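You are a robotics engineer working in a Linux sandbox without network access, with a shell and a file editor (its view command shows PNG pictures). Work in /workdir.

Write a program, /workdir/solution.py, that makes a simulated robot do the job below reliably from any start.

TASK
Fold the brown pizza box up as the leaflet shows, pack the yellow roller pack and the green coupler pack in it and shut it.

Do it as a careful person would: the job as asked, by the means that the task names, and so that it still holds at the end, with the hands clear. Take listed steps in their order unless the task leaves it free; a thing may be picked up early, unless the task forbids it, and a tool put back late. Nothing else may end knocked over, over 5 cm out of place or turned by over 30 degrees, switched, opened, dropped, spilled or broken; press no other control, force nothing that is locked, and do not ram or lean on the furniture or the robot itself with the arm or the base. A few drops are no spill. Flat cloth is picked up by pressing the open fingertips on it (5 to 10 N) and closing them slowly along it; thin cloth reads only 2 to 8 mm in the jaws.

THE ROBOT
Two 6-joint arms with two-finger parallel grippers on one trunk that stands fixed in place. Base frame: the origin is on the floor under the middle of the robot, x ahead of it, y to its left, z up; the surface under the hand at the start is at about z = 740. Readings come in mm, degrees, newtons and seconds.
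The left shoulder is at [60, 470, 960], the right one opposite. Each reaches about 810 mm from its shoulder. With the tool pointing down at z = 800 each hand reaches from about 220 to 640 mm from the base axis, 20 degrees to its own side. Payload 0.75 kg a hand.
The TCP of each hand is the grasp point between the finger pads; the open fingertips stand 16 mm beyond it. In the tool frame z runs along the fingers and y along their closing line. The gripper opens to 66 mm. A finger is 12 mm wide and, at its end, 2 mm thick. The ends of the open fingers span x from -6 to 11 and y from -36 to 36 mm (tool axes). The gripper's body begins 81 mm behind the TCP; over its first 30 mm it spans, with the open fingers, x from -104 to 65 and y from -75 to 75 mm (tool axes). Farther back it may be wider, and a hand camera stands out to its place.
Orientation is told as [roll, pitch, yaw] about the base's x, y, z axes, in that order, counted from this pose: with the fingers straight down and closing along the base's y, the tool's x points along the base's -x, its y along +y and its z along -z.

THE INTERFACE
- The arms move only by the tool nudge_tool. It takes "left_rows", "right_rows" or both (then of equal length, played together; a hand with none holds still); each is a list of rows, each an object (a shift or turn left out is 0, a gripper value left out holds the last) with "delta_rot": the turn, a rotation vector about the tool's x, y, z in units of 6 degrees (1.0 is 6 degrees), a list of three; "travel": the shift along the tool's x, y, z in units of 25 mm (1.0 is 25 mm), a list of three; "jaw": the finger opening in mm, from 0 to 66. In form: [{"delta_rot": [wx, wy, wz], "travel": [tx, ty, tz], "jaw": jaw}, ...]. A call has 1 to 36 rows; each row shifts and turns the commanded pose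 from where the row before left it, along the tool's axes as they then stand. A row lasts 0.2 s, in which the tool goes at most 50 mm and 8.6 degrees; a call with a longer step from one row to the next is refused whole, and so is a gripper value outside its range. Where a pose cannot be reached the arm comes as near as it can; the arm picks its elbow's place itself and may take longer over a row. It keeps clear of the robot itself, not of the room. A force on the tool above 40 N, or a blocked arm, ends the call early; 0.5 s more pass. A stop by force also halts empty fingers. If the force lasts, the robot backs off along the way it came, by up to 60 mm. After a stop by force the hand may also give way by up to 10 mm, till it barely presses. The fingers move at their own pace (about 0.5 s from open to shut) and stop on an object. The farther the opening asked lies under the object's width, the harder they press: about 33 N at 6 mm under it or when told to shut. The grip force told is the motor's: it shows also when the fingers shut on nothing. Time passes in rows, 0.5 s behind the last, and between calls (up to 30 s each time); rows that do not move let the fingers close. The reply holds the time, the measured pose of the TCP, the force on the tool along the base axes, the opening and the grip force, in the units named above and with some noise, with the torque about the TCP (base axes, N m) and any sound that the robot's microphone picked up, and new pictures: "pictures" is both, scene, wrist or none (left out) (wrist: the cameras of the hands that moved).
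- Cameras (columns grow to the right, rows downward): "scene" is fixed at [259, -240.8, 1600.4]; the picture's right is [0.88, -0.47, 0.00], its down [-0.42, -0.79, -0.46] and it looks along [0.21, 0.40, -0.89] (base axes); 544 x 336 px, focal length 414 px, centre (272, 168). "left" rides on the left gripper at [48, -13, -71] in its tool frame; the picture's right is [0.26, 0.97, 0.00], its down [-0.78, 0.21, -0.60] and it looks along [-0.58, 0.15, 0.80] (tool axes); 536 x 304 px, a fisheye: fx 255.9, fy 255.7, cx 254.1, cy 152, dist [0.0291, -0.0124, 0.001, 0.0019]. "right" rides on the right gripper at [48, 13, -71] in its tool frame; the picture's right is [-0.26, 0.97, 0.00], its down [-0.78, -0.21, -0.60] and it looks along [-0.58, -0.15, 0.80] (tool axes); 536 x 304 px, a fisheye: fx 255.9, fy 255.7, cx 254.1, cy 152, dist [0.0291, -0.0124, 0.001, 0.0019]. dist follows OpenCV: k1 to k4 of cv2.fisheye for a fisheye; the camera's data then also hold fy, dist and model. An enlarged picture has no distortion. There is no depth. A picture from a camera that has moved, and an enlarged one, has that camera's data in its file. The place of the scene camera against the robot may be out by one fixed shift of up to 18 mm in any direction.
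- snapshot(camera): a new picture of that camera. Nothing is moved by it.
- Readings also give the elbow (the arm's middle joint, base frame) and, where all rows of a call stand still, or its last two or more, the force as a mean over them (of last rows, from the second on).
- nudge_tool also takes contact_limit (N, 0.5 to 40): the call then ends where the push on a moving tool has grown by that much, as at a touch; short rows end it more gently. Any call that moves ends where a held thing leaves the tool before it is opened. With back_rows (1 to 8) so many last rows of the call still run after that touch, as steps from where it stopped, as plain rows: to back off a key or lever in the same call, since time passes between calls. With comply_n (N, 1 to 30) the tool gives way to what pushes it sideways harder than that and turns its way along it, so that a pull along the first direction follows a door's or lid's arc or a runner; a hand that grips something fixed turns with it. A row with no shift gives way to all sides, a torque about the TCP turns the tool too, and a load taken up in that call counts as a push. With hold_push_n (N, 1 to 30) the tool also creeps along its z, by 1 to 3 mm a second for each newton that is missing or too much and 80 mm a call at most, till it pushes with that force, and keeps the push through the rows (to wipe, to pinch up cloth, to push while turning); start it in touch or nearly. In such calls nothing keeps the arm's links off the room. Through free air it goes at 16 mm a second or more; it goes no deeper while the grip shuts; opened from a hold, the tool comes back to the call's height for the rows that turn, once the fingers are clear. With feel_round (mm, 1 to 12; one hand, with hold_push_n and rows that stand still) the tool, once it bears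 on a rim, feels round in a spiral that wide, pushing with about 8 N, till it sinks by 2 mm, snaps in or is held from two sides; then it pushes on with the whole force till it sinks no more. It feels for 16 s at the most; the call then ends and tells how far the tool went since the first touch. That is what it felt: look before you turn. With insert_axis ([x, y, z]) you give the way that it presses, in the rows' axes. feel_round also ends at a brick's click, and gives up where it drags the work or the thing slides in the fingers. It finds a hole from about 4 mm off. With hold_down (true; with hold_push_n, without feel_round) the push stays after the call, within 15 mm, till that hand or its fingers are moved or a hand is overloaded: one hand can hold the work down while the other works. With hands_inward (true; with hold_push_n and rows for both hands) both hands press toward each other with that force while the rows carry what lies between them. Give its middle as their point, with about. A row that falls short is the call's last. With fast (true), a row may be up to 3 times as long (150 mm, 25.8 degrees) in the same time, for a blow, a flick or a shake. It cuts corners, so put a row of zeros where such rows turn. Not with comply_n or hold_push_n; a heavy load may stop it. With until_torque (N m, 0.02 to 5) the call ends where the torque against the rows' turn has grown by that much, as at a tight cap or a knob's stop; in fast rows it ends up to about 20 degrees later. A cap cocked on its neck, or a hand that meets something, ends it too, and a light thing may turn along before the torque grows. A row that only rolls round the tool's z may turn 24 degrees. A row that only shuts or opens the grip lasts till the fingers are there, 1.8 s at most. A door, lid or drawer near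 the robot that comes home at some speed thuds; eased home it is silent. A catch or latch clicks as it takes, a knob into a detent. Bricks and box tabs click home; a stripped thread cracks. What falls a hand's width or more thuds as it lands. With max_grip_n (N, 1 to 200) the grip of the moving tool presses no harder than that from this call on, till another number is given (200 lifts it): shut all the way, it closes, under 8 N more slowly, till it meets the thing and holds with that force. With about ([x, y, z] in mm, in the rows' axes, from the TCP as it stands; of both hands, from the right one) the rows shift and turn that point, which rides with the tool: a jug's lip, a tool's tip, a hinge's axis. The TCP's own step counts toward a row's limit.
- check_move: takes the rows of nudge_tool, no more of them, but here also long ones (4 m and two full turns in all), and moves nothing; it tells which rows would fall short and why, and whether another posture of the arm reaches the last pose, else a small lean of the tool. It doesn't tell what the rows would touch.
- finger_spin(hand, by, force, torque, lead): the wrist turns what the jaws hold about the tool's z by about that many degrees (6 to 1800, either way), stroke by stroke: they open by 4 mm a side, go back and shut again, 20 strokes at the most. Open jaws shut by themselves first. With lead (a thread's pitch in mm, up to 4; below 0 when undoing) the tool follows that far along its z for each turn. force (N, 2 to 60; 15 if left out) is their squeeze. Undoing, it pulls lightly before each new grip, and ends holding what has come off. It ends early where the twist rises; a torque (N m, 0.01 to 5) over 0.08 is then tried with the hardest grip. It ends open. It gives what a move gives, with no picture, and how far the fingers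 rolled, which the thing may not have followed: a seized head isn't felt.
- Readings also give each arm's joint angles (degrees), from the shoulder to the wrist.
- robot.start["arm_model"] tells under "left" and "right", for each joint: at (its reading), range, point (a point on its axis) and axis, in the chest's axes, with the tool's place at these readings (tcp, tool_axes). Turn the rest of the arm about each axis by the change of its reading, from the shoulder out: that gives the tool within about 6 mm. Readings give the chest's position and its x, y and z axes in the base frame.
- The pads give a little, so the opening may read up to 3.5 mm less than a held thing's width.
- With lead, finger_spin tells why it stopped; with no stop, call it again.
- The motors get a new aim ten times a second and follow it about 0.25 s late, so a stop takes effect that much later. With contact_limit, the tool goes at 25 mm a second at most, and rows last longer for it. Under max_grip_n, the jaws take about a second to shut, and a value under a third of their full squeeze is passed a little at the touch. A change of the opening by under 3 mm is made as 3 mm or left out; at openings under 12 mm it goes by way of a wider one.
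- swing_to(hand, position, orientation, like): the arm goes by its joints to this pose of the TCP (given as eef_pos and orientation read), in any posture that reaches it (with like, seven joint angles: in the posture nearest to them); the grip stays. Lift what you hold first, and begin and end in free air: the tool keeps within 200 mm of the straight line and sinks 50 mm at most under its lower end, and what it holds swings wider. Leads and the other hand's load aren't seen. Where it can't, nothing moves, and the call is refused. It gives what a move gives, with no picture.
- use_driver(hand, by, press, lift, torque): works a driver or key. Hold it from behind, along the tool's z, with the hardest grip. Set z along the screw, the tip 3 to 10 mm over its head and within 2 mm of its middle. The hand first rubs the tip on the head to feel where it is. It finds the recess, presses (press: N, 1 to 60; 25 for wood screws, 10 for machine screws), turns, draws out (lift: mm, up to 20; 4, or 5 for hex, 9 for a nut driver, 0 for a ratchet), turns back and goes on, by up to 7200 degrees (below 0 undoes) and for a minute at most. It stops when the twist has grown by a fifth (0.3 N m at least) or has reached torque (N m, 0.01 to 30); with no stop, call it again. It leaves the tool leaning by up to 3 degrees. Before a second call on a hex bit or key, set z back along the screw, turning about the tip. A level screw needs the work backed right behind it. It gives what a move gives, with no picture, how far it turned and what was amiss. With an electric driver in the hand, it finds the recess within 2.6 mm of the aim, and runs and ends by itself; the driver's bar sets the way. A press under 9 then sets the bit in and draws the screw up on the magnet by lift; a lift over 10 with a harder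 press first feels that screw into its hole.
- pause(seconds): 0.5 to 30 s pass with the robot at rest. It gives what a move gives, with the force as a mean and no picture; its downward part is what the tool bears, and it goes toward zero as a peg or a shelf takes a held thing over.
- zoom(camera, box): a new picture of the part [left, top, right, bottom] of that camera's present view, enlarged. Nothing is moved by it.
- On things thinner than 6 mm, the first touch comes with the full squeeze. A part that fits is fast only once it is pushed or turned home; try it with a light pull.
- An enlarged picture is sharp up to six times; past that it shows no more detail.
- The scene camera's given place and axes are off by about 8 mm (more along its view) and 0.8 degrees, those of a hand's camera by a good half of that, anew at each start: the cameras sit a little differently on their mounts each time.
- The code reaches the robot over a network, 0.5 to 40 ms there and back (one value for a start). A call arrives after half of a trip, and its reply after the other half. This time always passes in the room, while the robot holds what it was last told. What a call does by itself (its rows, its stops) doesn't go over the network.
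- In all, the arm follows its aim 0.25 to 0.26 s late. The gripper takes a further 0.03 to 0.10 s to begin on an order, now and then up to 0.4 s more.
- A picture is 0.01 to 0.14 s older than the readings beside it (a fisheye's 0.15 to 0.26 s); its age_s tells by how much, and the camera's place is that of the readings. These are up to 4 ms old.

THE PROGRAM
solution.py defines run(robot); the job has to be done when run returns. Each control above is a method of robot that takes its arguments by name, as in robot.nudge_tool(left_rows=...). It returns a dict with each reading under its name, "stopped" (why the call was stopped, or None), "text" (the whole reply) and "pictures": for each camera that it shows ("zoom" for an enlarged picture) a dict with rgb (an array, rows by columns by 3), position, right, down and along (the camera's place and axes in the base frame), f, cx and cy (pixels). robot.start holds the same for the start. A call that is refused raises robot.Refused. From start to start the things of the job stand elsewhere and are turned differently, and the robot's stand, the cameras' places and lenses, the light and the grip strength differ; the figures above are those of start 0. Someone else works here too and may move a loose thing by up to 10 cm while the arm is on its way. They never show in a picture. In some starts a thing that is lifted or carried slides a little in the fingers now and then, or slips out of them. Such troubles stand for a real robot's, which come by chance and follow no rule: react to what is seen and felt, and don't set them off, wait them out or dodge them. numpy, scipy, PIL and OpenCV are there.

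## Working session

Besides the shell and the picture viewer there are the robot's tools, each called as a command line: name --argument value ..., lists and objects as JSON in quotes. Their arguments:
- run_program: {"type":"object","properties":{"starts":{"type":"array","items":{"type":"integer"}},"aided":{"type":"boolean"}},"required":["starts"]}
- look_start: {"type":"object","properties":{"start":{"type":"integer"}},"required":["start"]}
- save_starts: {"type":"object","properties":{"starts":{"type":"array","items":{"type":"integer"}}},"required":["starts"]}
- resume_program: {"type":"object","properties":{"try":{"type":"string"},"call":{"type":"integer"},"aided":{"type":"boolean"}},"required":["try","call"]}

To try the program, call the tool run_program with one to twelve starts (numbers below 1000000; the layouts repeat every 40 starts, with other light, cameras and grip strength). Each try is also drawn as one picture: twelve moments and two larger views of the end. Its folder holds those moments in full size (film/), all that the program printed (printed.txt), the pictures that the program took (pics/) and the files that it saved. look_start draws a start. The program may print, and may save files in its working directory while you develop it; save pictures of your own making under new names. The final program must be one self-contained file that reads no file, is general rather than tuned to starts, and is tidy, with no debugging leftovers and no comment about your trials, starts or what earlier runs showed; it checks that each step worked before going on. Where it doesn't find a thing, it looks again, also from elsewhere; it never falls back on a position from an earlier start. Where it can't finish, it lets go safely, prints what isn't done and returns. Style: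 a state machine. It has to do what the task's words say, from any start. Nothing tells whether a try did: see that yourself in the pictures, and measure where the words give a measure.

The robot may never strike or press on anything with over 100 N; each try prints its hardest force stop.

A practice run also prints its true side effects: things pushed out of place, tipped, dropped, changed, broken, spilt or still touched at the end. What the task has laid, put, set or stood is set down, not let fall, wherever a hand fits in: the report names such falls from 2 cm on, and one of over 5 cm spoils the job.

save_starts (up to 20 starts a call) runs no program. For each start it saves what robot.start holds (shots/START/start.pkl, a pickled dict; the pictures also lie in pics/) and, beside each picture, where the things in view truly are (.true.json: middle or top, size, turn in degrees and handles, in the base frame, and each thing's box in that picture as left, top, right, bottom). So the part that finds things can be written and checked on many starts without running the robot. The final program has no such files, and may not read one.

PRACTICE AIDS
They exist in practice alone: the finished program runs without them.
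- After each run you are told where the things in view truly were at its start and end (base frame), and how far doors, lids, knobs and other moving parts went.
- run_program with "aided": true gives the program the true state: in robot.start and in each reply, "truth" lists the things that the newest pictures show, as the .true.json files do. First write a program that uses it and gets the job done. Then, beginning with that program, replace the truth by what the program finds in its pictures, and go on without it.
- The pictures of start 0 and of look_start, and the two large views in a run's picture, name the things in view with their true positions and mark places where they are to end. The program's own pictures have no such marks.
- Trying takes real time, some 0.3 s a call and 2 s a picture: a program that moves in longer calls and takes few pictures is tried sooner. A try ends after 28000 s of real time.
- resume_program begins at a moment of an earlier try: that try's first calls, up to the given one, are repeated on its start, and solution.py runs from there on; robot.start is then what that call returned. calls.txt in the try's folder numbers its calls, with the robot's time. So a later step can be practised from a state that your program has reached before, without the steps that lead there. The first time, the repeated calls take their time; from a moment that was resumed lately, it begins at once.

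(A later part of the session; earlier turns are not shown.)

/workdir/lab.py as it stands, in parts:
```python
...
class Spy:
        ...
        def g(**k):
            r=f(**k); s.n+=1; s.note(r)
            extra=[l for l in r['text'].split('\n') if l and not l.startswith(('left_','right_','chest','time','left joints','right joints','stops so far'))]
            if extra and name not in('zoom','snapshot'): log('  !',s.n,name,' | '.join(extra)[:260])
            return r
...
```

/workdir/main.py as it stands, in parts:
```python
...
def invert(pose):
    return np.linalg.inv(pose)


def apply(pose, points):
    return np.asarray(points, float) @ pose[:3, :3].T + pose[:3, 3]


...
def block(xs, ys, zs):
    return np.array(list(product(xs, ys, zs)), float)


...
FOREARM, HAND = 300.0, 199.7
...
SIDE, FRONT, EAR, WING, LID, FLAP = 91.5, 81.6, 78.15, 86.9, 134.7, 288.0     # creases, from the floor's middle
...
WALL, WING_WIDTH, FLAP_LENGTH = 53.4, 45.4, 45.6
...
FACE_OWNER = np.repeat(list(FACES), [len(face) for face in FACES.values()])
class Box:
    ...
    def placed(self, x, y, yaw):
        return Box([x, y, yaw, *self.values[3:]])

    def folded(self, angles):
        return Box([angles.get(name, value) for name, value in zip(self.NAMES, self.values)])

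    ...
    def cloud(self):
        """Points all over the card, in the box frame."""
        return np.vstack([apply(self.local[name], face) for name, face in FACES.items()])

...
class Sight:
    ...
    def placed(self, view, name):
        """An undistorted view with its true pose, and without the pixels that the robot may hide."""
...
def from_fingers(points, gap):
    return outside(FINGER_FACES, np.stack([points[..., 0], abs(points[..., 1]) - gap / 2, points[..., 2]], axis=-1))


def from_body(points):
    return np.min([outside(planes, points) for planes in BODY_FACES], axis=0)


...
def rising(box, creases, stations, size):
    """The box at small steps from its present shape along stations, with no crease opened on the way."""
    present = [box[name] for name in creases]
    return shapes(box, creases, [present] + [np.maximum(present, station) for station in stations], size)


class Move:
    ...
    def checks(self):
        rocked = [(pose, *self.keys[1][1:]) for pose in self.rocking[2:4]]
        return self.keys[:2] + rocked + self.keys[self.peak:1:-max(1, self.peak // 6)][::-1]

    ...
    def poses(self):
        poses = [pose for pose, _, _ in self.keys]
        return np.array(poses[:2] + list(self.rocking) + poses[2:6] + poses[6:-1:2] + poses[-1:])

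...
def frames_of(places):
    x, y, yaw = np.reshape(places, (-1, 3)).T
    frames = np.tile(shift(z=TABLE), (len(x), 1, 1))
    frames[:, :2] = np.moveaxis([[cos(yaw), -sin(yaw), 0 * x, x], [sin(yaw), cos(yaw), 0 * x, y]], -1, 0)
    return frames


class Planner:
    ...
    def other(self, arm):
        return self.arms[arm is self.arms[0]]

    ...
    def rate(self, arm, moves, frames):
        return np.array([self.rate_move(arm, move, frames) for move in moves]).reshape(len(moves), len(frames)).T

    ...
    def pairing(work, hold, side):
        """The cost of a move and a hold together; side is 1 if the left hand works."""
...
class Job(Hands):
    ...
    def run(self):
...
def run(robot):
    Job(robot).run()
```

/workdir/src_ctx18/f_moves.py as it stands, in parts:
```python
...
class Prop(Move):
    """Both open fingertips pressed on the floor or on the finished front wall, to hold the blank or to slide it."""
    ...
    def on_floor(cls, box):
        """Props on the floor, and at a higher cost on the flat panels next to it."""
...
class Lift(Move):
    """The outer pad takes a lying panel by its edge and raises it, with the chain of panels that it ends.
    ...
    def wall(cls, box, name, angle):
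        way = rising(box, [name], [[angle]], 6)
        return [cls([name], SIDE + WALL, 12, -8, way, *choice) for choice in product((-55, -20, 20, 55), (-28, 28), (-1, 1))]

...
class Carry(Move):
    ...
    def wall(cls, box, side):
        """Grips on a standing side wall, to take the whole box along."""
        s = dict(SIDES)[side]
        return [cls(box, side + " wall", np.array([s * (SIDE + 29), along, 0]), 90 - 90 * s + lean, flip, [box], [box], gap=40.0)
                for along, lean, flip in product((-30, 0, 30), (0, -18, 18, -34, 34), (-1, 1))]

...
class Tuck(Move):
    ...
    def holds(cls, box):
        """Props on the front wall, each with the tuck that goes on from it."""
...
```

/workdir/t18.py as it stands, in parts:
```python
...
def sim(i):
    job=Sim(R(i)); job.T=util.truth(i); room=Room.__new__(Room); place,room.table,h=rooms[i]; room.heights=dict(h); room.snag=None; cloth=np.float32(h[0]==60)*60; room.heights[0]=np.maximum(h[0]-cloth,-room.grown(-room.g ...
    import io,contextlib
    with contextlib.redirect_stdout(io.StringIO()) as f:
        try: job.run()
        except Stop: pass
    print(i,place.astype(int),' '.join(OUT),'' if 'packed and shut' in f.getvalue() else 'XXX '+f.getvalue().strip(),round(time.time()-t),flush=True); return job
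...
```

```bash
cd /workdir; grep -n "^class Prop" -A62 src/f_moves.py; sed -n 1,32p src/c_card.py; cat > t31.py <<'E'
from t18 import *
job=sim(25)
box=job.box; pl=job.planner; room=pl.room
works=Lift.wall(box,'near wall',156); holds=Prop.on_floor(box)
arm=pl.arms[0]
for place in ((380,232,9),(376,240,12),(380,216,9),(384,200,6)):
    fr=frames_of([place]); c=pl.rate(arm,works,fr)[0]; h=pl.rate(pl.other(arm),holds,fr)[0]
    print(place,c.round(),'holds ok',np.isfinite(h).sum(),len(h))
    for w in np.flatnonzero(np.isfinite(c)):
        print('  w',w,works[w].pushes[0],[(holds[k].spot[:2].tolist(),round(h[k]),round(float(min(999,pl.pairing(works[w],holds[k],-arm.side))))) for k in np.flatnonzero(np.isfinite(h))][:12])
E
python3 t31.py
```

```text
139:class Prop(Move):
140-    """Both open fingertips pressed on the floor or on the finished front wall, to hold the blank or to slide it."""
141-
142-    def __init__(self, box, spot, heading, lean):
143-        self.spot = np.array(spot, float)
144-        attitude = turn(Z, heading) @ turn(Y, lean) @ DOWN
145-        self.footing = [self.spot + s * attitude[:3, 1] * OPEN / 2 for s in (-1, 1)]
146-        self.push, self.cost = 20.0, abs(lean) / 12
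147-        super().__init__([(standing(self.spot + height * Z, attitude), OPEN, box) for height in (70, 1)])
148-
149-    @classmethod
150-    def on_floor(cls, box):
151-        """Props on the floor, and at a higher cost on the flat panels next to it."""
152-        low = -(INNER_EDGE if max(abs(box[name]) for name in FRONT_CHAIN) < 3 else FRONT)
153-        high = FLAP if max(abs(box["back"]), abs(box["lid"])) < 3 else FRONT
154-        choices = product((-40, 0, 40), (-150, -108, -55, -25, 25, 55, 85, 120), range(0, 360, 30), (0, 18, -18, 32, -32))
155-        props = [cls(box, (x, y, CARD), heading, lean) for x, y, heading, lean in choices if low < y < high]
156-        for prop in props:
157-            prop.cost += max(0.0, min(abs(y) for _, y, _ in prop.footing) - FRONT + 20) / 3
158-        return [prop for prop in props if all(abs(x) < SIDE - 12 and low + 8 < y < high - 8 for x, y, _ in prop.footing)]
159-
160-    @classmethod
161-    def on_wall(cls, box, roll, flip):
162-        prop = cls(box, (0, -79 + TIP_HALF * cos(roll) * np.sign(roll), 56.5), 90 * flip, -flip * roll)
163-        prop.touches, prop.push = (*FRONT_CHAIN, "far front ear", "near front ear"), 13.0
164-        prop.cost, prop.bias = 2 + max(0, roll - 30) / 4, (0, 4, 0)
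165-        return prop
166-
167-    @classmethod
168-    def all(cls, box):
169-        return cls.on_floor(box) + [cls.on_wall(box, *choice) for choice in product((20, 30, 40, 50), (-1, 1))]
170-
171-
172-class Pluck(Move):
173-    """The jaws pinch up the cloth where it is caught on the card, and pull it up and over the rest of it."""
174-
175-    lowest = 60.0
176-    GAP = 44.0
177-
178-    def __init__(self, box, spot, heading, lean, pull):
179-        attitude, away = turn(Z, heading) @ turn(Y, lean) @ DOWN, apply(turn(Z, pull), X)
180-        self.pushes, self.cost = (spot, away), abs(lean) / 6 + 12 * abs(away @ attitude[:3, 1])
181-        keys = [(standing(spot + height * Z, attitude), self.GAP, box) for height in (70, 1)]
182-        for length in range(0, 81, 8):
183-            keys.append((standing(spot + length * away + min(42, 18 + length) * Z, attitude), 0.0, box))
184-        self.laying = standing(spot + 28 * away + 14 * Z, attitude)
185-        self.forces, self.onward = [0 * Z] * len(keys), [away] * len(keys)
186-        super().__init__(keys)
187-
188-    @classmethod
189-    def all(cls, box, snag):
190-        """Pinches across the strip of cloth that leads from the first point of a snag toward the second."""
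191-        end, further = apply(invert(box.frame()), np.c_[snag, (TABLE + 2,) * 2])
192-        along = unit(further - end)
193-        heading = np.arctan2(along[1], along[0]) / RAD
194-        return [cls(box, end + 12 * along, heading + flip, lean, heading + aside)
195-                for flip, lean, aside in product((0, 180), (0, -15, 15), range(-45, 46, 15))]
196-
197-
198-class Lift(Move):
199-    """The outer pad takes a lying panel by its edge and raises it, with the chain of panels that it ends.
200-
201-    With one corner of the fingertip pressed against the edge, the finger rocks over onto its other corner.


# ---------------------------------------------------------------- the blank

CARD = 3.0
SIDE, FRONT, EAR, WING, LID, FLAP = 91.5, 81.6, 78.15, 86.9, 134.7, 288.0     # creases, from the floor's middle
TOP, INNER, INNER_EDGE = 134.6, 141.3, 193.0
WALL, WING_WIDTH, FLAP_LENGTH = 53.4, 45.4, 45.6
CREASE_MOMENT = 220.0       # N mm, about what a long crease takes once it yields
SIDES = (("far", 1), ("near", -1))


def mirrored(half):
    return half + [(-x, y) for x, y in reversed(half)]


def blank():
    """name: (parent, the crease's outward direction, its distance, the outline as it lies flat)."""
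    panels = {
        "floor": (None, None, 0, mirrored([(SIDE, -FRONT), (SIDE, FRONT)])),
        "front": ("floor", -Y, FRONT, mirrored([(92.7, -FRONT), (92.7, -TOP)])),
        "top": ("front", -Y, TOP, mirrored([(89.2, -TOP), (88.9, -INNER)])),
        "inner": ("top", -Y, INNER, mirrored([(88.9, -INNER), (86.1, -193), (68, -193), (66, -195.9),
                                              (34.5, -195.9), (32.5, -193)])),
        "back": ("floor", Y, FRONT, mirrored([(92.7, FRONT), (92.7, LID)])),
        "lid": ("back", Y, LID, mirrored([(87.4, LID), (87.4, FLAP)])),
        "flap": ("lid", Y, FLAP, mirrored([(82.7, FLAP), (70.7, 333.6)])),
    }
    wall = [(SIDE, -EAR), (144.9, -EAR), (144.9, EAR), (SIDE, EAR)]
    ear = [(94.7, EAR), (142.9, EAR), (143, 118.3), (132.9, 138.5), (94.7, 138.5)]
    wing = [(WING, 141.1), (96.3, 143.3), (105.7, 149.6), (114.9, 159.8), (123.7, 173.7), (132.4, 191),
            (132.3, 264.4), (WING, 282.2)]
25 [315 102   0] FW:l19 XXX While raising the side walls and their ears: the hands cannot reach it 6
(380, 232, 9) [53. inf inf inf inf inf inf inf inf inf inf inf inf inf inf inf] holds ok 39 1440
  w 0 [-144.  -55.    0.] [([-40.0, -150.0], 41, 999), ([-40.0, -150.0], 22, 999), ([-40.0, -150.0], 24, 999), ([-40.0, -150.0], 25, 999), ([-40.0, -150.0], 25, 999), ([-40.0, -150.0], 35, 999), ([-40.0, -150.0], 39, 999), ([-40.0, -150.0], 32, 999), ([-40.0, -150.0], 36, 999), ([-40.0, -150.0], 34, 999), ([-40.0, -150.0], 28, 999), ([-40.0, -150.0], 26, 999)]
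(376, 240, 12) [53. inf inf inf inf inf inf inf inf inf inf inf inf inf inf inf] holds ok 32 1440
  w 0 [-144.  -55.    0.] [([-40.0, -150.0], 23, 999), ([-40.0, -150.0], 28, 999), ([-40.0, -150.0], 25, 999), ([-40.0, -150.0], 30, 999), ([-40.0, -150.0], 33, 999), ([-40.0, -150.0], 51, 999), ([-40.0, -150.0], 32, 999), ([-40.0, -150.0], 34, 999), ([-40.0, -150.0], 34, 999), ([-40.0, -150.0], 27, 999), ([-40.0, -150.0], 47, 999), ([-40.0, -150.0], 43, 999)]
(380, 216, 9) [53. inf inf inf inf inf inf inf inf inf inf inf inf inf inf inf] holds ok 53 1440
  w 0 [-144.  -55.    0.] [([-40.0, -150.0], 26, 999), ([-40.0, -150.0], 21, 999), ([-40.0, -150.0], 21, 999), ([-40.0, -150.0], 28, 999), ([-40.0, -150.0], 25, 999), ([-40.0, -150.0], 38, 999), ([-40.0, -150.0], 31, 999), ([-40.0, -150.0], 32, 999), ([-40.0, -150.0], 41, 999), ([-40.0, -150.0], 23, 999), ([-40.0, -150.0], 33, 999), ([-40.0, -150.0], 28, 999)]
(384, 200, 6) [inf inf inf inf inf inf inf inf inf inf inf inf inf inf inf inf] holds ok 70 1440
```

```bash
cd /workdir; cat > t32.py <<'E'
from t18 import *
job=sim(25)
box=job.box; pl=job.planner; room=pl.room
way=rising(box,['near wall'],[[156]],6)
holds=Prop.on_floor(box)
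places,det=pl.places(box,pl.FINE)
print(len(places),places.min(0),places.max(0))
fr=frames_of(places)
for arm in pl.arms:
  h=None
  for roll,along,rock,flip in product((-8,-16),(-68,-55,-20,20,55,68),(-36,-28,-20,20,28,36),(-1,1)):
    w=Lift(['near wall'],SIDE+WALL,12,roll,way,along,rock,flip)
    c=pl.rate(arm,[w],fr)[:,0]; g=np.flatnonzero(np.isfinite(c))
    if not len(g): continue
    if h is None: h=pl.rate(pl.other(arm),holds,fr)
    ks=np.flatnonzero(np.isfinite(h[g]).any(0)); pair=np.full(len(holds),np.inf); pair[ks]=[pl.pairing(w,holds[k],-arm.side) for k in ks]
    tot=c[g,None]+h[g]+pair; i,k=np.unravel_index(tot.argmin(),tot.shape)
    print(arm.name,roll,along,rock,flip,len(g),places[g[c[g].argmin()]],round(c.min()),'| with hold',tot.min().round(),places[g[i]],holds[k].spot)
job.box=box.folded({'near wall':93,'near front ear':-35,'near back ear':-35}).placed(376,240,12); job.tries.clear(); OUT.clear()
try: job.run()
except Stop: pass
print(' '.join(OUT))
E
timeout 560 python3 t32.py
```

```text
25 [315 102   0] FW:l19 XXX While raising the side walls and their ears: the hands cannot reach it 7
1940 [288.   99.  -13.5] [390. 270.  45.]
left -8 -55 -36 -1 6 [390. 270.   9.] 36 | with hold inf [378.  261.   13.5] [ -40. -150.    3.]
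left -8 -55 -28 -1 6 [390. 270.   9.] 32 | with hold inf [378.  261.   13.5] [ -40. -150.    3.]
left -8 -55 -20 -1 6 [390. 270.   9.] 27 | with hold inf [378.  261.   13.5] [ -40. -150.    3.]
left -8 -20 -36 -1 1 [390. 270.   9.] 20 | with hold inf [390. 270.   9.] [ -40. -150.    3.]
left -8 -20 -28 -1 1 [390. 270.   9.] 20 | with hold inf [390. 270.   9.] [ -40. -150.    3.]
left -8 -20 -20 -1 1 [390. 270.   9.] 20 | with hold inf [390. 270.   9.] [ -40. -150.    3.]
left -16 -55 -36 -1 6 [390. 270.   9.] 36 | with hold inf [378.  261.   13.5] [ -40. -150.    3.]
left -16 -55 -28 -1 6 [390. 270.   9.] 31 | with hold inf [378.  261.   13.5] [ -40. -150.    3.]
left -16 -55 -20 -1 6 [390. 270.   9.] 26 | with hold inf [378.  261.   13.5] [ -40. -150.    3.]
left -16 -20 -36 -1 1 [390. 270.   9.] 20 | with hold inf [390. 270.   9.] [ -40. -150.    3.]
left -16 -20 -28 -1 1 [390. 270.   9.] 20 | with hold inf [390. 270.   9.] [ -40. -150.    3.]
left -16 -20 -20 -1 1 [390. 270.   9.] 20 | with hold inf [390. 270.   9.] [ -40. -150.    3.]
The box is folded, packed and shut.
(318,144,0) FBE:l5 FFE:l49 (354,126,9) NFE:r25 (366,252,9) NBE:l47 (306,144,0) front:r2 (318,72,0) front:r10 seat2 back:l40 (318,54,-9) NWg:l3 (318,216,-9) FWg:l6 NWg:l12 (342,144,9) FWg:l3 back:l4 flap:l3 (318,36,0) y:r23 g:r30 back:l34
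```

```bash
cd /workdir; cat > t33.py <<'E'
from t18 import *
job=sim(25)
box=job.box; pl=job.planner; room=pl.room
way=rising(box,['near wall'],[[156]],6)
holds=Prop.on_floor(box)
places,det=pl.places(box,block(np.arange(360, 441, 3), np.arange(216, 340, 9), np.arange(-9, 28, 3)))
print(len(places),places.min(0),places.max(0))
fr=frames_of(places)
def why(work,hold,side):
    pose, gap, _ = hold.keys[-1]
    wrists = work.poses[:, :3, 3] - HAND * work.poses[:, :3, 2]
    crossing = (side * (wrists - apply(pose, -HAND * Z))[:, 1]).min()
    points = apply(invert(pose), np.vstack([work.points] + [shape.cloud[np.isin(FACE_OWNER, work.touches)][::3] for _, _, shape in work.checks[2:]]))
    apart = min(from_body(points).min(), from_fingers(points, gap).min())
    lever = abs(np.cross(work.pushes[0] - hold.spot, work.pushes[1])[2])
    return round(crossing),round(apart),round(lever)
arm=pl.arms[0]; h=pl.rate(pl.other(arm),holds,fr)
for along,rock,flip in product((-55,-38,-20,0,20,55),(-28,28),(-1,1)):
    w=Lift(['near wall'],SIDE+WALL,12,-8,way,along,rock,flip)
    c=pl.rate(arm,[w],fr)[:,0]; g=np.flatnonzero(np.isfinite(c))
    if not len(g): continue
    ks=np.flatnonzero(np.isfinite(h[g]).any(0)); W=[(*why(w,holds[k],1),holds[k].spot[:2].tolist(),round((c[g]+h[g,k]).min()),places[g[(c[g]+h[g,k]).argmin()]].tolist()) for k in ks]
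    W.sort(key=lambda t:-min(t[0]-20,t[1]-12,(125-t[2])))
    print(along,rock,flip,len(g),places[g[c[g].argmin()]],round(c.min()),W[:3])
E
timeout 560 python3 t33.py
```

```text
25 [315 102   0] FW:l19 XXX While raising the side walls and their ears: the hands cannot reach it 7
857 [315. 102.  -9.] [399. 333.  27.]
-55 -28 -1 262 [393. 333.  15.] 23 [(86, -8, 95, [40.0, -150.0], 81, [381.0, 225.0, 9.0]), (92, -8, 95, [40.0, -150.0], 90, [381.0, 225.0, 9.0]), (86, -15, 95, [0.0, -150.0], 57, [387.0, 252.0, 9.0])]
-38 -28 -1 174 [387. 252.   9.] 16 [(125, -16, 112, [-40.0, -150.0], 48, [387.0, 252.0, 9.0]), (109, -16, 112, [40.0, -150.0], 97, [384.0, 252.0, 9.0]), (118, -19, 112, [-40.0, -150.0], 49, [387.0, 252.0, 9.0])]
-20 -28 -1 98 [390. 270.   9.] 20 [(136, -9, 130, [-40.0, -150.0], 54, [396.0, 261.0, 6.0]), (143, -10, 130, [-40.0, -150.0], 53, [396.0, 261.0, 6.0]), (127, -15, 130, [-40.0, -150.0], 69, [390.0, 270.0, 9.0])]
0 -28 -1 49 [396. 261.   6.] 22 [(141, -12, 150, [-40.0, -150.0], 52, [396.0, 261.0, 6.0]), (156, -3, 150, [-40.0, -150.0], 56, [396.0, 261.0, 6.0]), (141, -11, 150, [0.0, -150.0], 52, [396.0, 261.0, 6.0])]
20 -28 -1 12 [396. 288.   9.] 25 [(119, -22, 128, [-40.0, -108.0], 74, [393.0, 261.0, 6.0]), (120, -15, 170, [-40.0, -150.0], 64, [396.0, 288.0, 9.0]), (161, -7, 170, [-40.0, -150.0], 59, [396.0, 288.0, 9.0])]
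```

```bash
cd /workdir; cmp solution.py sol_113.py && echo same
```

```text
same
```

run_program --starts '[136,137,139,140,144,147,148,150,151,152,154,156]'

```text
start 136: the program ran to its end; ended at 1038 s after 680 calls; force stops 2, the hardest at 40 N; side effects: none; picture: runs/114_start136/film.png
truly, at the start (base frame, mm): brown pizza box middle [275.0, 159.0, 742.0], turned -33.0 degrees; yellow roller pack middle [414.0, -170.0, 757.0], turned 92.0 degrees; brown pizza box inside top [276.0, 160.0, 743.0], turned -33.0 degrees; green coupler pack middle [304.0, -175.0, 757.0], turned 92.0 degrees; brown pizza box back wall middle [334.0, 249.0, 742.0], turned to 0.1 degrees (shut 90.0, open 0.0); brown pizza box right back ear middle [432.0, 184.0, 742.0], turned to 0.0 degrees (shut 90.0, open 0.0); brown pizza box right side middle [374.0, 94.0, 742.0], turned to -0.0 degrees (shut 90.0, open 0.0); brown pizza box lid middle [391.0, 335.0, 743.0], turned to 0.8 degrees (shut 90.0, open 0.0); brown pizza box right lid wing middle [482.0, 279.0, 743.0], turned to -0.0 degrees (shut 90.0, open 0.0); brown pizza box right front ear middle [314.0, 4.0, 742.0], turned to 0.0 degrees (shut 90.0, open 0.0); small plywood board middle [359.0, -172.0, 744.0], turned 92.0 degrees; brown pizza box left back ear middle [235.0, 313.0, 741.0], turned to 0.0 degrees (shut 90.0, open 0.0); brown pizza box inner wall middle [183.0, 19.0, 742.0], turned to 0.0 degrees (shut 90.0, open 0.0); brown pizza box wall top middle [199.0, 43.0, 742.0], turned to 0.0 degrees (shut 90.0, open 0.0); brown pizza box left side middle [176.0, 224.0, 742.0], turned to -0.0 degrees (shut 90.0, open 0.0); brown pizza box front wall middle [215.0, 68.0, 742.0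], turned to -0.0 degrees (shut 90.0, open 0.0)
truly, at the end (base frame, mm): brown pizza box middle [351.0, 158.0, 742.0], turned -25.0 degrees; yellow roller pack middle [414.0, -170.0, 757.0], turned 92.0 degrees; brown pizza box inside top [352.0, 159.0, 743.0], turned -25.0 degrees; green coupler pack middle [304.0, -175.0, 757.0], turned 92.0 degrees; cross coupler middle [445.0, -335.0, 753.0], turned -45.0 degrees; small plywood board middle [359.0, -172.0, 744.0], turned 92.0 degrees; nylon spacer middle [540.0, -330.0, 758.0], turned -90.0 degrees; teal gear motor middle [445.0, -436.0, 758.0], turned -90.0 degrees; nylon spacer middle [540.0, -360.0, 758.0], turned -90.0 degrees; pin rack middle [540.0, -375.0, 747.0], turned -90.0 degrees; brown pizza box left lid wing middle [344.0, 396.0, 749.0], turned to 0.1 degrees (shut 90.0, open 0.0); roller post middle [615.0, -308.0, 760.0], turned -90.0 degrees; roller post middle [615.0, -356.0, 760.0], turned -90.0 degrees; brown pizza box lid flap middle [481.0, 436.0, 746.0], turned to 12.7 degrees (shut 90.0, open 0.0); brown pizza box right front ear middle [412.0, 10.0, 742.0], turned to 0.9 degrees (shut 90.0, open 0.0); brown pizza box left back ear middle [290.0, 305.0, 742.0], turned to 0.2 degrees (shut 90.0, open 0.0)
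truly, parts that move: brown pizza box back wall turns from 90 (shut) to 0 (open) degrees: 0.1 at the start, -0 to 22.7 on the way, 15.1 at the end; brown pizza box right back ear turns from 90 (shut) to 0 (open) degrees: 0 at the start, 0 to 8.6 on the way, 8.6 at the end; brown pizza box right side turns from 90 (shut) to 0 (open) degrees: -0 at the start, -0 to 4.4 on the way, 1.1 at the end; brown pizza box lid turns from 90 (shut) to 0 (open) degrees: 0.8 at the start, -33.9 to 3.4 on the way, -19.6 at the end; brown pizza box right lid wing turns from 90 (shut) to 0 (open) degrees: -0 at the start, -0.1 to 0.6 on the way, 0.4 at the end; brown pizza box right front ear turns from 90 (shut) to 0 (open) degrees: 0 at the start, 0 to 1.4 on the way, 0.9 at the end; brown pizza box left back ear turns from 90 (shut) to 0 (open) degrees: 0 at the start, 0 to 0.2 on the way, 0.2 at the end; brown pizza box inner wall turns from 90 (shut) to 0 (open) degrees: 0 at the start, 0 to 1.3 on the way, 1 at the end
While finding the blank: stopped in row 2 (right hand): the force on the tool passed its limit at 40 N (the readings are from after the stop); the commanded pose is now the measured one
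While finding the blank: the pictures of the blank do not agree
While finding the blank: the pictures of the blank do not agree
While finding the blank: the pictures of the blank do not agree
While finding the blank: stopped in row 3 (right hand): the force on the tool passed its limit at 40 N (the readings are from after the stop); the commanded pose is now the measured one
Not done: finding the blank, raising the side walls and their ears, rolling the front wall over, folding the lid's wings and flap, packing the packs, shutting the lid

start 137: the program ran to its end; ended at 1442 s after 827 calls; force stops 0; side effects: none; picture: runs/114_start137/film.png
truly, at the start (base frame, mm): brown pizza box middle [370.0, 78.0, 741.0], turned 19.0 degrees; yellow roller pack middle [376.0, -218.0, 757.0], turned -86.0 degrees; brown pizza box inside top [370.0, 80.0, 743.0], turned 19.0 degrees; green coupler pack middle [486.0, -211.0, 757.0], turned -86.0 degrees; brown pizza box left side middle [259.0, 39.0, 741.0], turned to 0.0 degrees (shut 90.0, open 0.0); brown pizza box back wall middle [334.0, 180.0, 741.0], turned to -0.0 degrees (shut 90.0, open 0.0); brown pizza box front wall middle [406.0, -24.0, 741.0], turned to -0.0 degrees (shut 90.0, open 0.0); brown pizza box left back ear middle [223.0, 140.0, 741.0], turned to 0.0 degrees (shut 90.0, open 0.0); brown pizza box left front ear middle [295.0, -63.0, 741.0], turned to -0.0 degrees (shut 90.0, open 0.0); brown pizza box right side middle [482.0, 117.0, 741.0], turned to -0.0 degrees (shut 90.0, open 0.0); brown pizza box wall top middle [416.0, -52.0, 741.0], turned to -0.0 degrees (shut 90.0, open 0.0); brown pizza box right back ear middle [446.0, 219.0, 741.0], turned to 0.0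 degrees (shut 90.0, open 0.0); brown pizza box inner wall middle [426.0, -80.0, 741.0], turned to -0.0 degrees (shut 90.0, open 0.0); brown pizza box right front ear middle [517.0, 16.0, 741.0], turned to -0.0 degrees (shut 90.0, open 0.0); brown pizza box lid middle [300.0, 277.0, 741.0], turned to -0.0 degrees (shut 90.0, open 0.0); brown pizza box left lid wing middle [198.0, 245.0, 741.0], turned to 0.0 degrees (shut 90.0, open 0.0)
truly, at the end (base frame, mm): brown pizza box middle [312.0, 45.0, 741.0], turned 0.0 degrees; small plywood board middle [431.0, -215.0, 744.0], turned -86.0 degrees; brown pizza box wall top middle [313.0, -33.0, 795.0], turned to 89.6 degrees (shut 90.0, open 0.0); brown pizza box front wall middle [313.0, -36.0, 768.0], turned to 89.5 degrees (shut 90.0, open 0.0); brown pizza box lid flap middle [312.0, -25.0, 766.0], turned to 85.1 degrees (shut 90.0, open 0.0); cross coupler middle [545.0, -435.0, 753.0], turned -45.0 degrees; brown pizza box lid middle [312.0, 52.0, 791.0], turned to 94.7 degrees (shut 90.0, open 0.0); brown pizza box right side middle [403.0, 46.0, 768.0], turned to 89.9 degrees (shut 90.0, open 0.0); brown pizza box right lid wing middle [399.0, 51.0, 771.0], turned to 89.3 degrees (shut 90.0, open 0.0); brown pizza box left side middle [220.0, 45.0, 768.0], turned to 89.7 degrees (shut 90.0, open 0.0); brown pizza box left lid wing middle [225.0, 49.0, 771.0], turned to 91.6 degrees (shut 90.0, open 0.0); pin rack middle [640.0, -475.0, 747.0], turned -90.0 degrees
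truly, parts that move: brown pizza box left side turns from 90 (shut) to 0 (open) degrees: 0 at the start, 0 to 147.1 on the way, 89.7 at the end; brown pizza box back wall turns from 90 (shut) to 0 (open) degrees: -0 at the start, -1.1 to 90.5 on the way, 87.8 at the end; brown pizza box front wall turns from 90 (shut) to 0 (open) degrees: -0 at the start, -0 to 90.6 on the way, 89.5 at the end; brown pizza box left back ear turns from 90 (shut) to 0 (open) degrees: 0 at the start, -28 to 159.7 on the way, 89.5 at the end; brown pizza box left front ear turns from 90 (shut) to 0 (open) degrees: -0 at the start, -28 to 147.5 on the way, 89.6 at the end; brown pizza box right side turns from 90 (shut) to 0 (open) degrees: -0 at the start, -0 to 159.7 on the way, 89.9 at the end; brown pizza box wall top turns from 90 (shut) to 0 (open) degrees: -0 at the start, -0 to 97.4 on the way, 89.6 at the end; brown pizza box right back ear turns from 90 (shut) to 0 (open) degrees: 0 at the start, -73.6 to 154.7 on the way, 89.5 at the end
The box is folded, packed and shut.

start 139: the program ran to its end; ended at 1860 s after 1081 calls; force stops 0; side effects: none; picture: runs/114_start139/film.png
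truly, at the start (base frame, mm): brown pizza box middle [384.0, 115.0, 742.0], turned -14.0 degrees; yellow roller pack middle [385.0, -304.0, 757.0], turned 19.0 degrees; brown pizza box inside top [385.0, 117.0, 743.0], turned -14.0 degrees; green coupler pack middle [349.0, -199.0, 757.0], turned 19.0 degrees; brown pizza box left side middle [269.0, 144.0, 741.0], turned to 0.0 degrees (shut 90.0, open 0.0); brown pizza box front wall middle [358.0, 10.0, 742.0], turned to 0.0 degrees (shut 90.0, open 0.0); small plywood board middle [367.0, -251.0, 744.0], turned 19.0 degrees; brown pizza box left front ear middle [244.0, 39.0, 741.0], turned to 0.0 degrees (shut 90.0, open 0.0); brown pizza box wall top middle [351.0, -19.0, 742.0], turned to -0.0 degrees (shut 90.0, open 0.0); brown pizza box back wall middle [410.0, 220.0, 742.0], turned to 0.1 degrees (shut 90.0, open 0.0); brown pizza box inner wall middle [344.0, -47.0, 742.0], turned to -0.0 degrees (shut 90.0, open 0.0); brown pizza box left back ear middle [296.0, 248.0, 742.0], turned to -0.0 degrees (shut 90.0, open 0.0); brown pizza box right side middle [499.0, 87.0, 742.0], turned to -0.0 degrees (shut 90.0, open 0.0); brown pizza box right front ear middle [473.0, -18.0, 742.0], turned to -0.0 degrees (shut 90.0, open 0.0); brown pizza box right back ear middle [525.0, 191.0, 742.0], turned to -0.0 degrees (shut 90.0, open 0.0); brown pizza box lid middle [435.0, 320.0, 742.0], turned to 0.2 degrees (shut 90.0, open 0.0)
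truly, at the end (base frame, mm): brown pizza box middle [317.0, 5.0, 741.0], turned 0.0 degrees; small plywood board middle [367.0, -251.0, 744.0], turned 19.0 degrees; brown pizza box wall top middle [316.0, -74.0, 795.0], turned to 89.0 degrees (shut 90.0, open 0.0); brown pizza box front wall middle [316.0, -77.0, 768.0], turned to 89.5 degrees (shut 90.0, open 0.0); brown pizza box inner wall middle [317.0, -70.0, 769.0], turned to 90.3 degrees (shut 90.0, open 0.0); brown pizza box lid flap middle [317.0, -65.0, 768.0], turned to 85.9 degrees (shut 90.0, open 0.0); cross coupler middle [545.0, -385.0, 753.0], turned -45.0 degrees; brown pizza box lid middle [317.0, 12.0, 792.0], turned to 93.8 degrees (shut 90.0, open 0.0); brown pizza box right side middle [409.0, 4.0, 768.0], turned to 90.0 degrees (shut 90.0, open 0.0); brown pizza box right lid wing middle [405.0, 9.0, 772.0], turned to 88.1 degrees (shut 90.0, open 0.0); teal gear motor middle [545.0, -486.0, 758.0], turned -90.0 degrees; nylon spacer middle [640.0, -380.0, 758.0], turned -90.0 degrees; brown pizza box left lid wing middle [232.0, 10.0, 772.0], turned to 94.3 degrees (shut 90.0, open 0.0); brown pizza box left side middle [225.0, 5.0, 768.0], turned to 89.5 degrees (shut 90.0, open 0.0); pin rack middle [640.0, -425.0, 747.0], turned -90.0 degrees; brown pizza box back wall middle [318.0, 88.0, 768.0], turned to 87.7 degrees (shut 90.0, open 0.0)
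truly, parts that move: brown pizza box left side turns from 90 (shut) to 0 (open) degrees: 0 at the start, 0 to 148.6 on the way, 89.5 at the end; brown pizza box front wall turns from 90 (shut) to 0 (open) degrees: 0 at the start, 0 to 90.6 on the way, 89.5 at the end; brown pizza box left front ear turns from 90 (shut) to 0 (open) degrees: 0 at the start, -35 to 147.5 on the way, 89.6 at the end; brown pizza box wall top turns from 90 (shut) to 0 (open) degrees: -0 at the start, -0.2 to 97.2 on the way, 89 at the end; brown pizza box back wall turns from 90 (shut) to 0 (open) degrees: 0.1 at the start, -1.7 to 90.5 on the way, 87.7 at the end; brown pizza box inner wall turns from 90 (shut) to 0 (open) degrees: -0 at the start, -0 to 109.4 on the way, 90.3 at the end; brown pizza box left back ear turns from 90 (shut) to 0 (open) degrees: -0 at the start, -34.9 to 159.2 on the way, 89.5 at the end; brown pizza box right side turns from 90 (shut) to 0 (open) degrees: -0 at the start, -0 to 160.2 on the way, 90 at the end
While folding the lid's wings and flap: left hand out of reach, approached as far as the arm can: row 2 (row 2: joint 5 at its end (1 is at the shoulder); short by 9.0 mm and 0.0 degrees)
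While folding the lid's wings and flap: the jaws missed the flap
The box is folded, packed and shut.

start 140: the program ran to its end; ended at 1588 s after 897 calls; force stops 0; side effects: none; picture: runs/114_start140/film.png
truly, at the start (base frame, mm): brown pizza box middle [401.0, 136.0, 741.0], turned 9.0 degrees; yellow roller pack middle [390.0, -226.0, 757.0], turned -91.0 degrees; brown pizza box inside top [401.0, 138.0, 743.0], turned 9.0 degrees; green coupler pack middle [500.0, -228.0, 757.0], turned -91.0 degrees; brown pizza box back wall middle [384.0, 243.0, 741.0], turned to -0.0 degrees (shut 90.0, open 0.0); brown pizza box left side middle [284.0, 118.0, 741.0], turned to 0.0 degrees (shut 90.0, open 0.0); brown pizza box front wall middle [418.0, 29.0, 741.0], turned to -0.0 degrees (shut 90.0, open 0.0); brown pizza box right side middle [518.0, 155.0, 741.0], turned to 0.0 degrees (shut 90.0, open 0.0); brown pizza box left back ear middle [267.0, 224.0, 741.0], turned to 0.0 degrees (shut 90.0, open 0.0); brown pizza box wall top middle [423.0, 0.0, 741.0], turned to -0.0 degrees (shut 90.0, open 0.0); brown pizza box left front ear middle [301.0, 12.0, 741.0], turned to -0.0 degrees (shut 90.0, open 0.0); brown pizza box right back ear middle [501.0, 261.0, 741.0], turned to 0.0 degrees (shut 90.0, open 0.0); brown pizza box right front ear middle [534.0, 48.0, 741.0], turned to -0.0 degrees (shut 90.0, open 0.0); brown pizza box inner wall middle [427.0, -29.0, 741.0], turned to -0.0 degrees (shut 90.0, open 0.0); brown pizza box lid middle [368.0, 345.0, 741.0], turned to 0.0 degrees (shut 90.0, open 0.0); box leaflet middle [668.0, 65.0, 873.0], turned -97.0 degrees
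truly, at the end (base frame, mm): brown pizza box middle [375.0, 25.0, 741.0], turned 1.0 degrees; small plywood board middle [445.0, -227.0, 744.0], turned -91.0 degrees; brown pizza box wall top middle [376.0, -54.0, 795.0], turned to 88.8 degrees (shut 90.0, open 0.0); brown pizza box front wall middle [376.0, -57.0, 768.0], turned to 89.5 degrees (shut 90.0, open 0.0); brown pizza box inner wall middle [376.0, -50.0, 769.0], turned to 90.5 degrees (shut 90.0, open 0.0); cross coupler middle [545.0, -385.0, 753.0], turned -45.0 degrees; brown pizza box lid flap middle [376.0, -45.0, 766.0], turned to 85.1 degrees (shut 90.0, open 0.0); teal gear motor middle [545.0, -486.0, 758.0], turned -90.0 degrees; brown pizza box lid middle [375.0, 32.0, 791.0], turned to 94.7 degrees (shut 90.0, open 0.0); brown pizza box left side middle [283.0, 24.0, 768.0], turned to 89.7 degrees (shut 90.0, open 0.0); brown pizza box left lid wing middle [290.0, 28.0, 771.0], turned to 94.7 degrees (shut 90.0, open 0.0); brown pizza box right side middle [466.0, 26.0, 768.0], turned to 89.9 degrees (shut 90.0, open 0.0); brown pizza box right lid wing middle [461.0, 31.0, 771.0], turned to 91.9 degrees (shut 90.0, open 0.0); pin rack middle [640.0, -425.0, 747.0], turned -90.0 degrees; roller post middle [715.0, -358.0, 760.0], turned -90.0 degrees
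truly, parts that move: brown pizza box back wall turns from 90 (shut) to 0 (open) degrees: -0 at the start, -0.7 to 90.5 on the way, 87.8 at the end; brown pizza box left side turns from 90 (shut) to 0 (open) degrees: 0 at the start, 0 to 152.2 on the way, 89.7 at the end; brown pizza box front wall turns from 90 (shut) to 0 (open) degrees: -0 at the start, -0.1 to 90.6 on the way, 89.5 at the end; brown pizza box right side turns from 90 (shut) to 0 (open) degrees: 0 at the start, 0 to 160.1 on the way, 89.9 at the end; brown pizza box left back ear turns from 90 (shut) to 0 (open) degrees: 0 at the start, -49 to 159 on the way, 89.5 at the end; brown pizza box wall top turns from 90 (shut) to 0 (open) degrees: -0 at the start, -0 to 97.2 on the way, 88.8 at the end; brown pizza box left front ear turns from 90 (shut) to 0 (open) degrees: -0 at the start, -49 to 147.8 on the way, 89.6 at the end; brown pizza box right back ear turns from 90 (shut) to 0 (open) degrees: 0 at the start, -75.1 to 155 on the way, 89.5 at the end
While folding the lid's wings and flap: the jaws missed the near wing
The box is folded, packed and shut.

start 144: the program ran to its end; ended at 1599 s after 940 calls; force stops 0; side effects: none; picture: runs/114_start144/film.png
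truly, at the start (base frame, mm): brown pizza box middle [392.0, 154.0, 741.0], turned 5.0 degrees; yellow roller pack middle [388.0, -183.0, 757.0], turned -115.0 degrees; brown pizza box inside top [392.0, 155.0, 743.0], turned 5.0 degrees; green coupler pack middle [488.0, -230.0, 757.0], turned -115.0 degrees; small plywood board middle [438.0, -207.0, 744.0], turned -115.0 degrees; brown pizza box left side middle [274.0, 143.0, 741.0], turned to 0.0 degrees (shut 90.0, open 0.0); brown pizza box inner wall middle [407.0, -13.0, 741.0], turned to -0.0 degrees (shut 90.0, open 0.0); brown pizza box front wall middle [402.0, 46.0, 741.0], turned to -0.0 degrees (shut 90.0, open 0.0); brown pizza box left front ear middle [284.0, 36.0, 741.0], turned to -0.0 degrees (shut 90.0, open 0.0); brown pizza box wall top middle [405.0, 16.0, 741.0], turned to -0.0 degrees (shut 90.0, open 0.0); brown pizza box back wall middle [382.0, 261.0, 741.0], turned to -0.0 degrees (shut 90.0, open 0.0); brown pizza box left back ear middle [265.0, 250.0, 741.0], turned to 0.0 degrees (shut 90.0, open 0.0); brown pizza box right side middle [510.0, 164.0, 741.0], turned to 0.0 degrees (shut 90.0, open 0.0); brown pizza box right front ear middle [519.0, 57.0, 741.0], turned to -0.0 degrees (shut 90.0, open 0.0); brown pizza box right back ear middle [500.0, 271.0, 741.0], turned to 0.0 degrees (shut 90.0, open 0.0); brown pizza box lid middle [373.0, 364.0, 741.0], turned to 0.0 degrees (shut 90.0, open 0.0)
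truly, at the end (base frame, mm): brown pizza box middle [327.0, 1.0, 741.0], turned -1.0 degrees; green coupler pack middle [359.0, 7.0, 751.0], turned -91.0 degrees; small plywood board middle [438.0, -207.0, 744.0], turned -115.0 degrees; brown pizza box wall top middle [326.0, -77.0, 795.0], turned to 89.4 degrees (shut 90.0, open 0.0); brown pizza box front wall middle [326.0, -80.0, 768.0], turned to 89.5 degrees (shut 90.0, open 0.0); brown pizza box inner wall middle [326.0, -73.0, 768.0], turned to 89.8 degrees (shut 90.0, open 0.0); brown pizza box lid flap middle [326.0, -69.0, 766.0], turned to 85.3 degrees (shut 90.0, open 0.0); cross coupler middle [545.0, -385.0, 753.0], turned -45.0 degrees; brown pizza box lid middle [327.0, 8.0, 791.0], turned to 94.5 degrees (shut 90.0, open 0.0); brown pizza box right side middle [418.0, 0.0, 768.0], turned to 89.9 degrees (shut 90.0, open 0.0); teal gear motor middle [545.0, -486.0, 758.0], turned -90.0 degrees; brown pizza box right lid wing middle [415.0, 5.0, 771.0], turned to 88.1 degrees (shut 90.0, open 0.0); nylon spacer middle [640.0, -380.0, 758.0], turned -90.0 degrees; brown pizza box left lid wing middle [240.0, 7.0, 771.0], turned to 90.1 degrees (shut 90.0, open 0.0); brown pizza box left side middle [235.0, 3.0, 768.0], turned to 89.7 degrees (shut 90.0, open 0.0); brass thumb nut middle [640.0, -440.0, 754.0], turned -90.0 degrees
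truly, parts that move: brown pizza box left side turns from 90 (shut) to 0 (open) degrees: 0 at the start, 0 to 147.6 on the way, 89.7 at the end; brown pizza box inner wall turns from 90 (shut) to 0 (open) degrees: -0 at the start, -0.1 to 101.5 on the way, 89.8 at the end; brown pizza box front wall turns from 90 (shut) to 0 (open) degrees: -0 at the start, -0 to 91.1 on the way, 89.5 at the end; brown pizza box left front ear turns from 90 (shut) to 0 (open) degrees: -0 at the start, -30.7 to 147.8 on the way, 89.6 at the end; brown pizza box wall top turns from 90 (shut) to 0 (open) degrees: -0 at the start, -0 to 97.5 on the way, 89.4 at the end; brown pizza box back wall turns from 90 (shut) to 0 (open) degrees: -0 at the start, -1 to 90.5 on the way, 87.7 at the end; brown pizza box left back ear turns from 90 (shut) to 0 (open) degrees: 0 at the start, -30.6 to 159.2 on the way, 89.5 at the end; brown pizza box right side turns from 90 (shut) to 0 (open) degrees: 0 at the start, 0 to 154.8 on the way, 89.9 at the end
While raising the side walls and their ears: the jaws missed the near back ear
The box is folded, packed and shut.

start 147: the program ran to its end; ended at 1445 s after 856 calls; force stops 0; side effects: none; picture: runs/114_start147/film.png
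truly, at the start (base frame, mm): brown pizza box middle [348.0, 159.0, 741.0], turned -3.0 degrees; yellow roller pack middle [298.0, -178.0, 757.0], turned -77.0 degrees; brown pizza box inside top [349.0, 161.0, 743.0], turned -3.0 degrees; green coupler pack middle [405.0, -153.0, 757.0], turned -77.0 degrees; brown pizza box back wall middle [354.0, 267.0, 741.0], turned to -0.0 degrees (shut 90.0, open 0.0); brown pizza box right side middle [466.0, 153.0, 741.0], turned to 0.0 degrees (shut 90.0, open 0.0); brown pizza box right back ear middle [472.0, 260.0, 741.0], turned to 0.0 degrees (shut 90.0, open 0.0); brown pizza box inner wall middle [339.0, -8.0, 741.0], turned to -0.0 degrees (shut 90.0, open 0.0); small plywood board middle [351.0, -166.0, 744.0], turned -77.0 degrees; brown pizza box wall top middle [341.0, 21.0, 741.0], turned to -0.0 degrees (shut 90.0, open 0.0); brown pizza box left side middle [230.0, 166.0, 741.0], turned to 0.0 degrees (shut 90.0, open 0.0); brown pizza box left back ear middle [237.0, 273.0, 741.0], turned to 0.0 degrees (shut 90.0, open 0.0); brown pizza box front wall middle [342.0, 51.0, 741.0], turned to -0.0 degrees (shut 90.0, open 0.0); brown pizza box lid middle [360.0, 370.0, 741.0], turned to 0.0 degrees (shut 90.0, open 0.0); brown pizza box right front ear middle [460.0, 45.0, 741.0], turned to -0.0 degrees (shut 90.0, open 0.0); brown pizza box right lid wing middle [468.0, 367.0, 741.0], turned to 0.0 degrees (shut 90.0, open 0.0)
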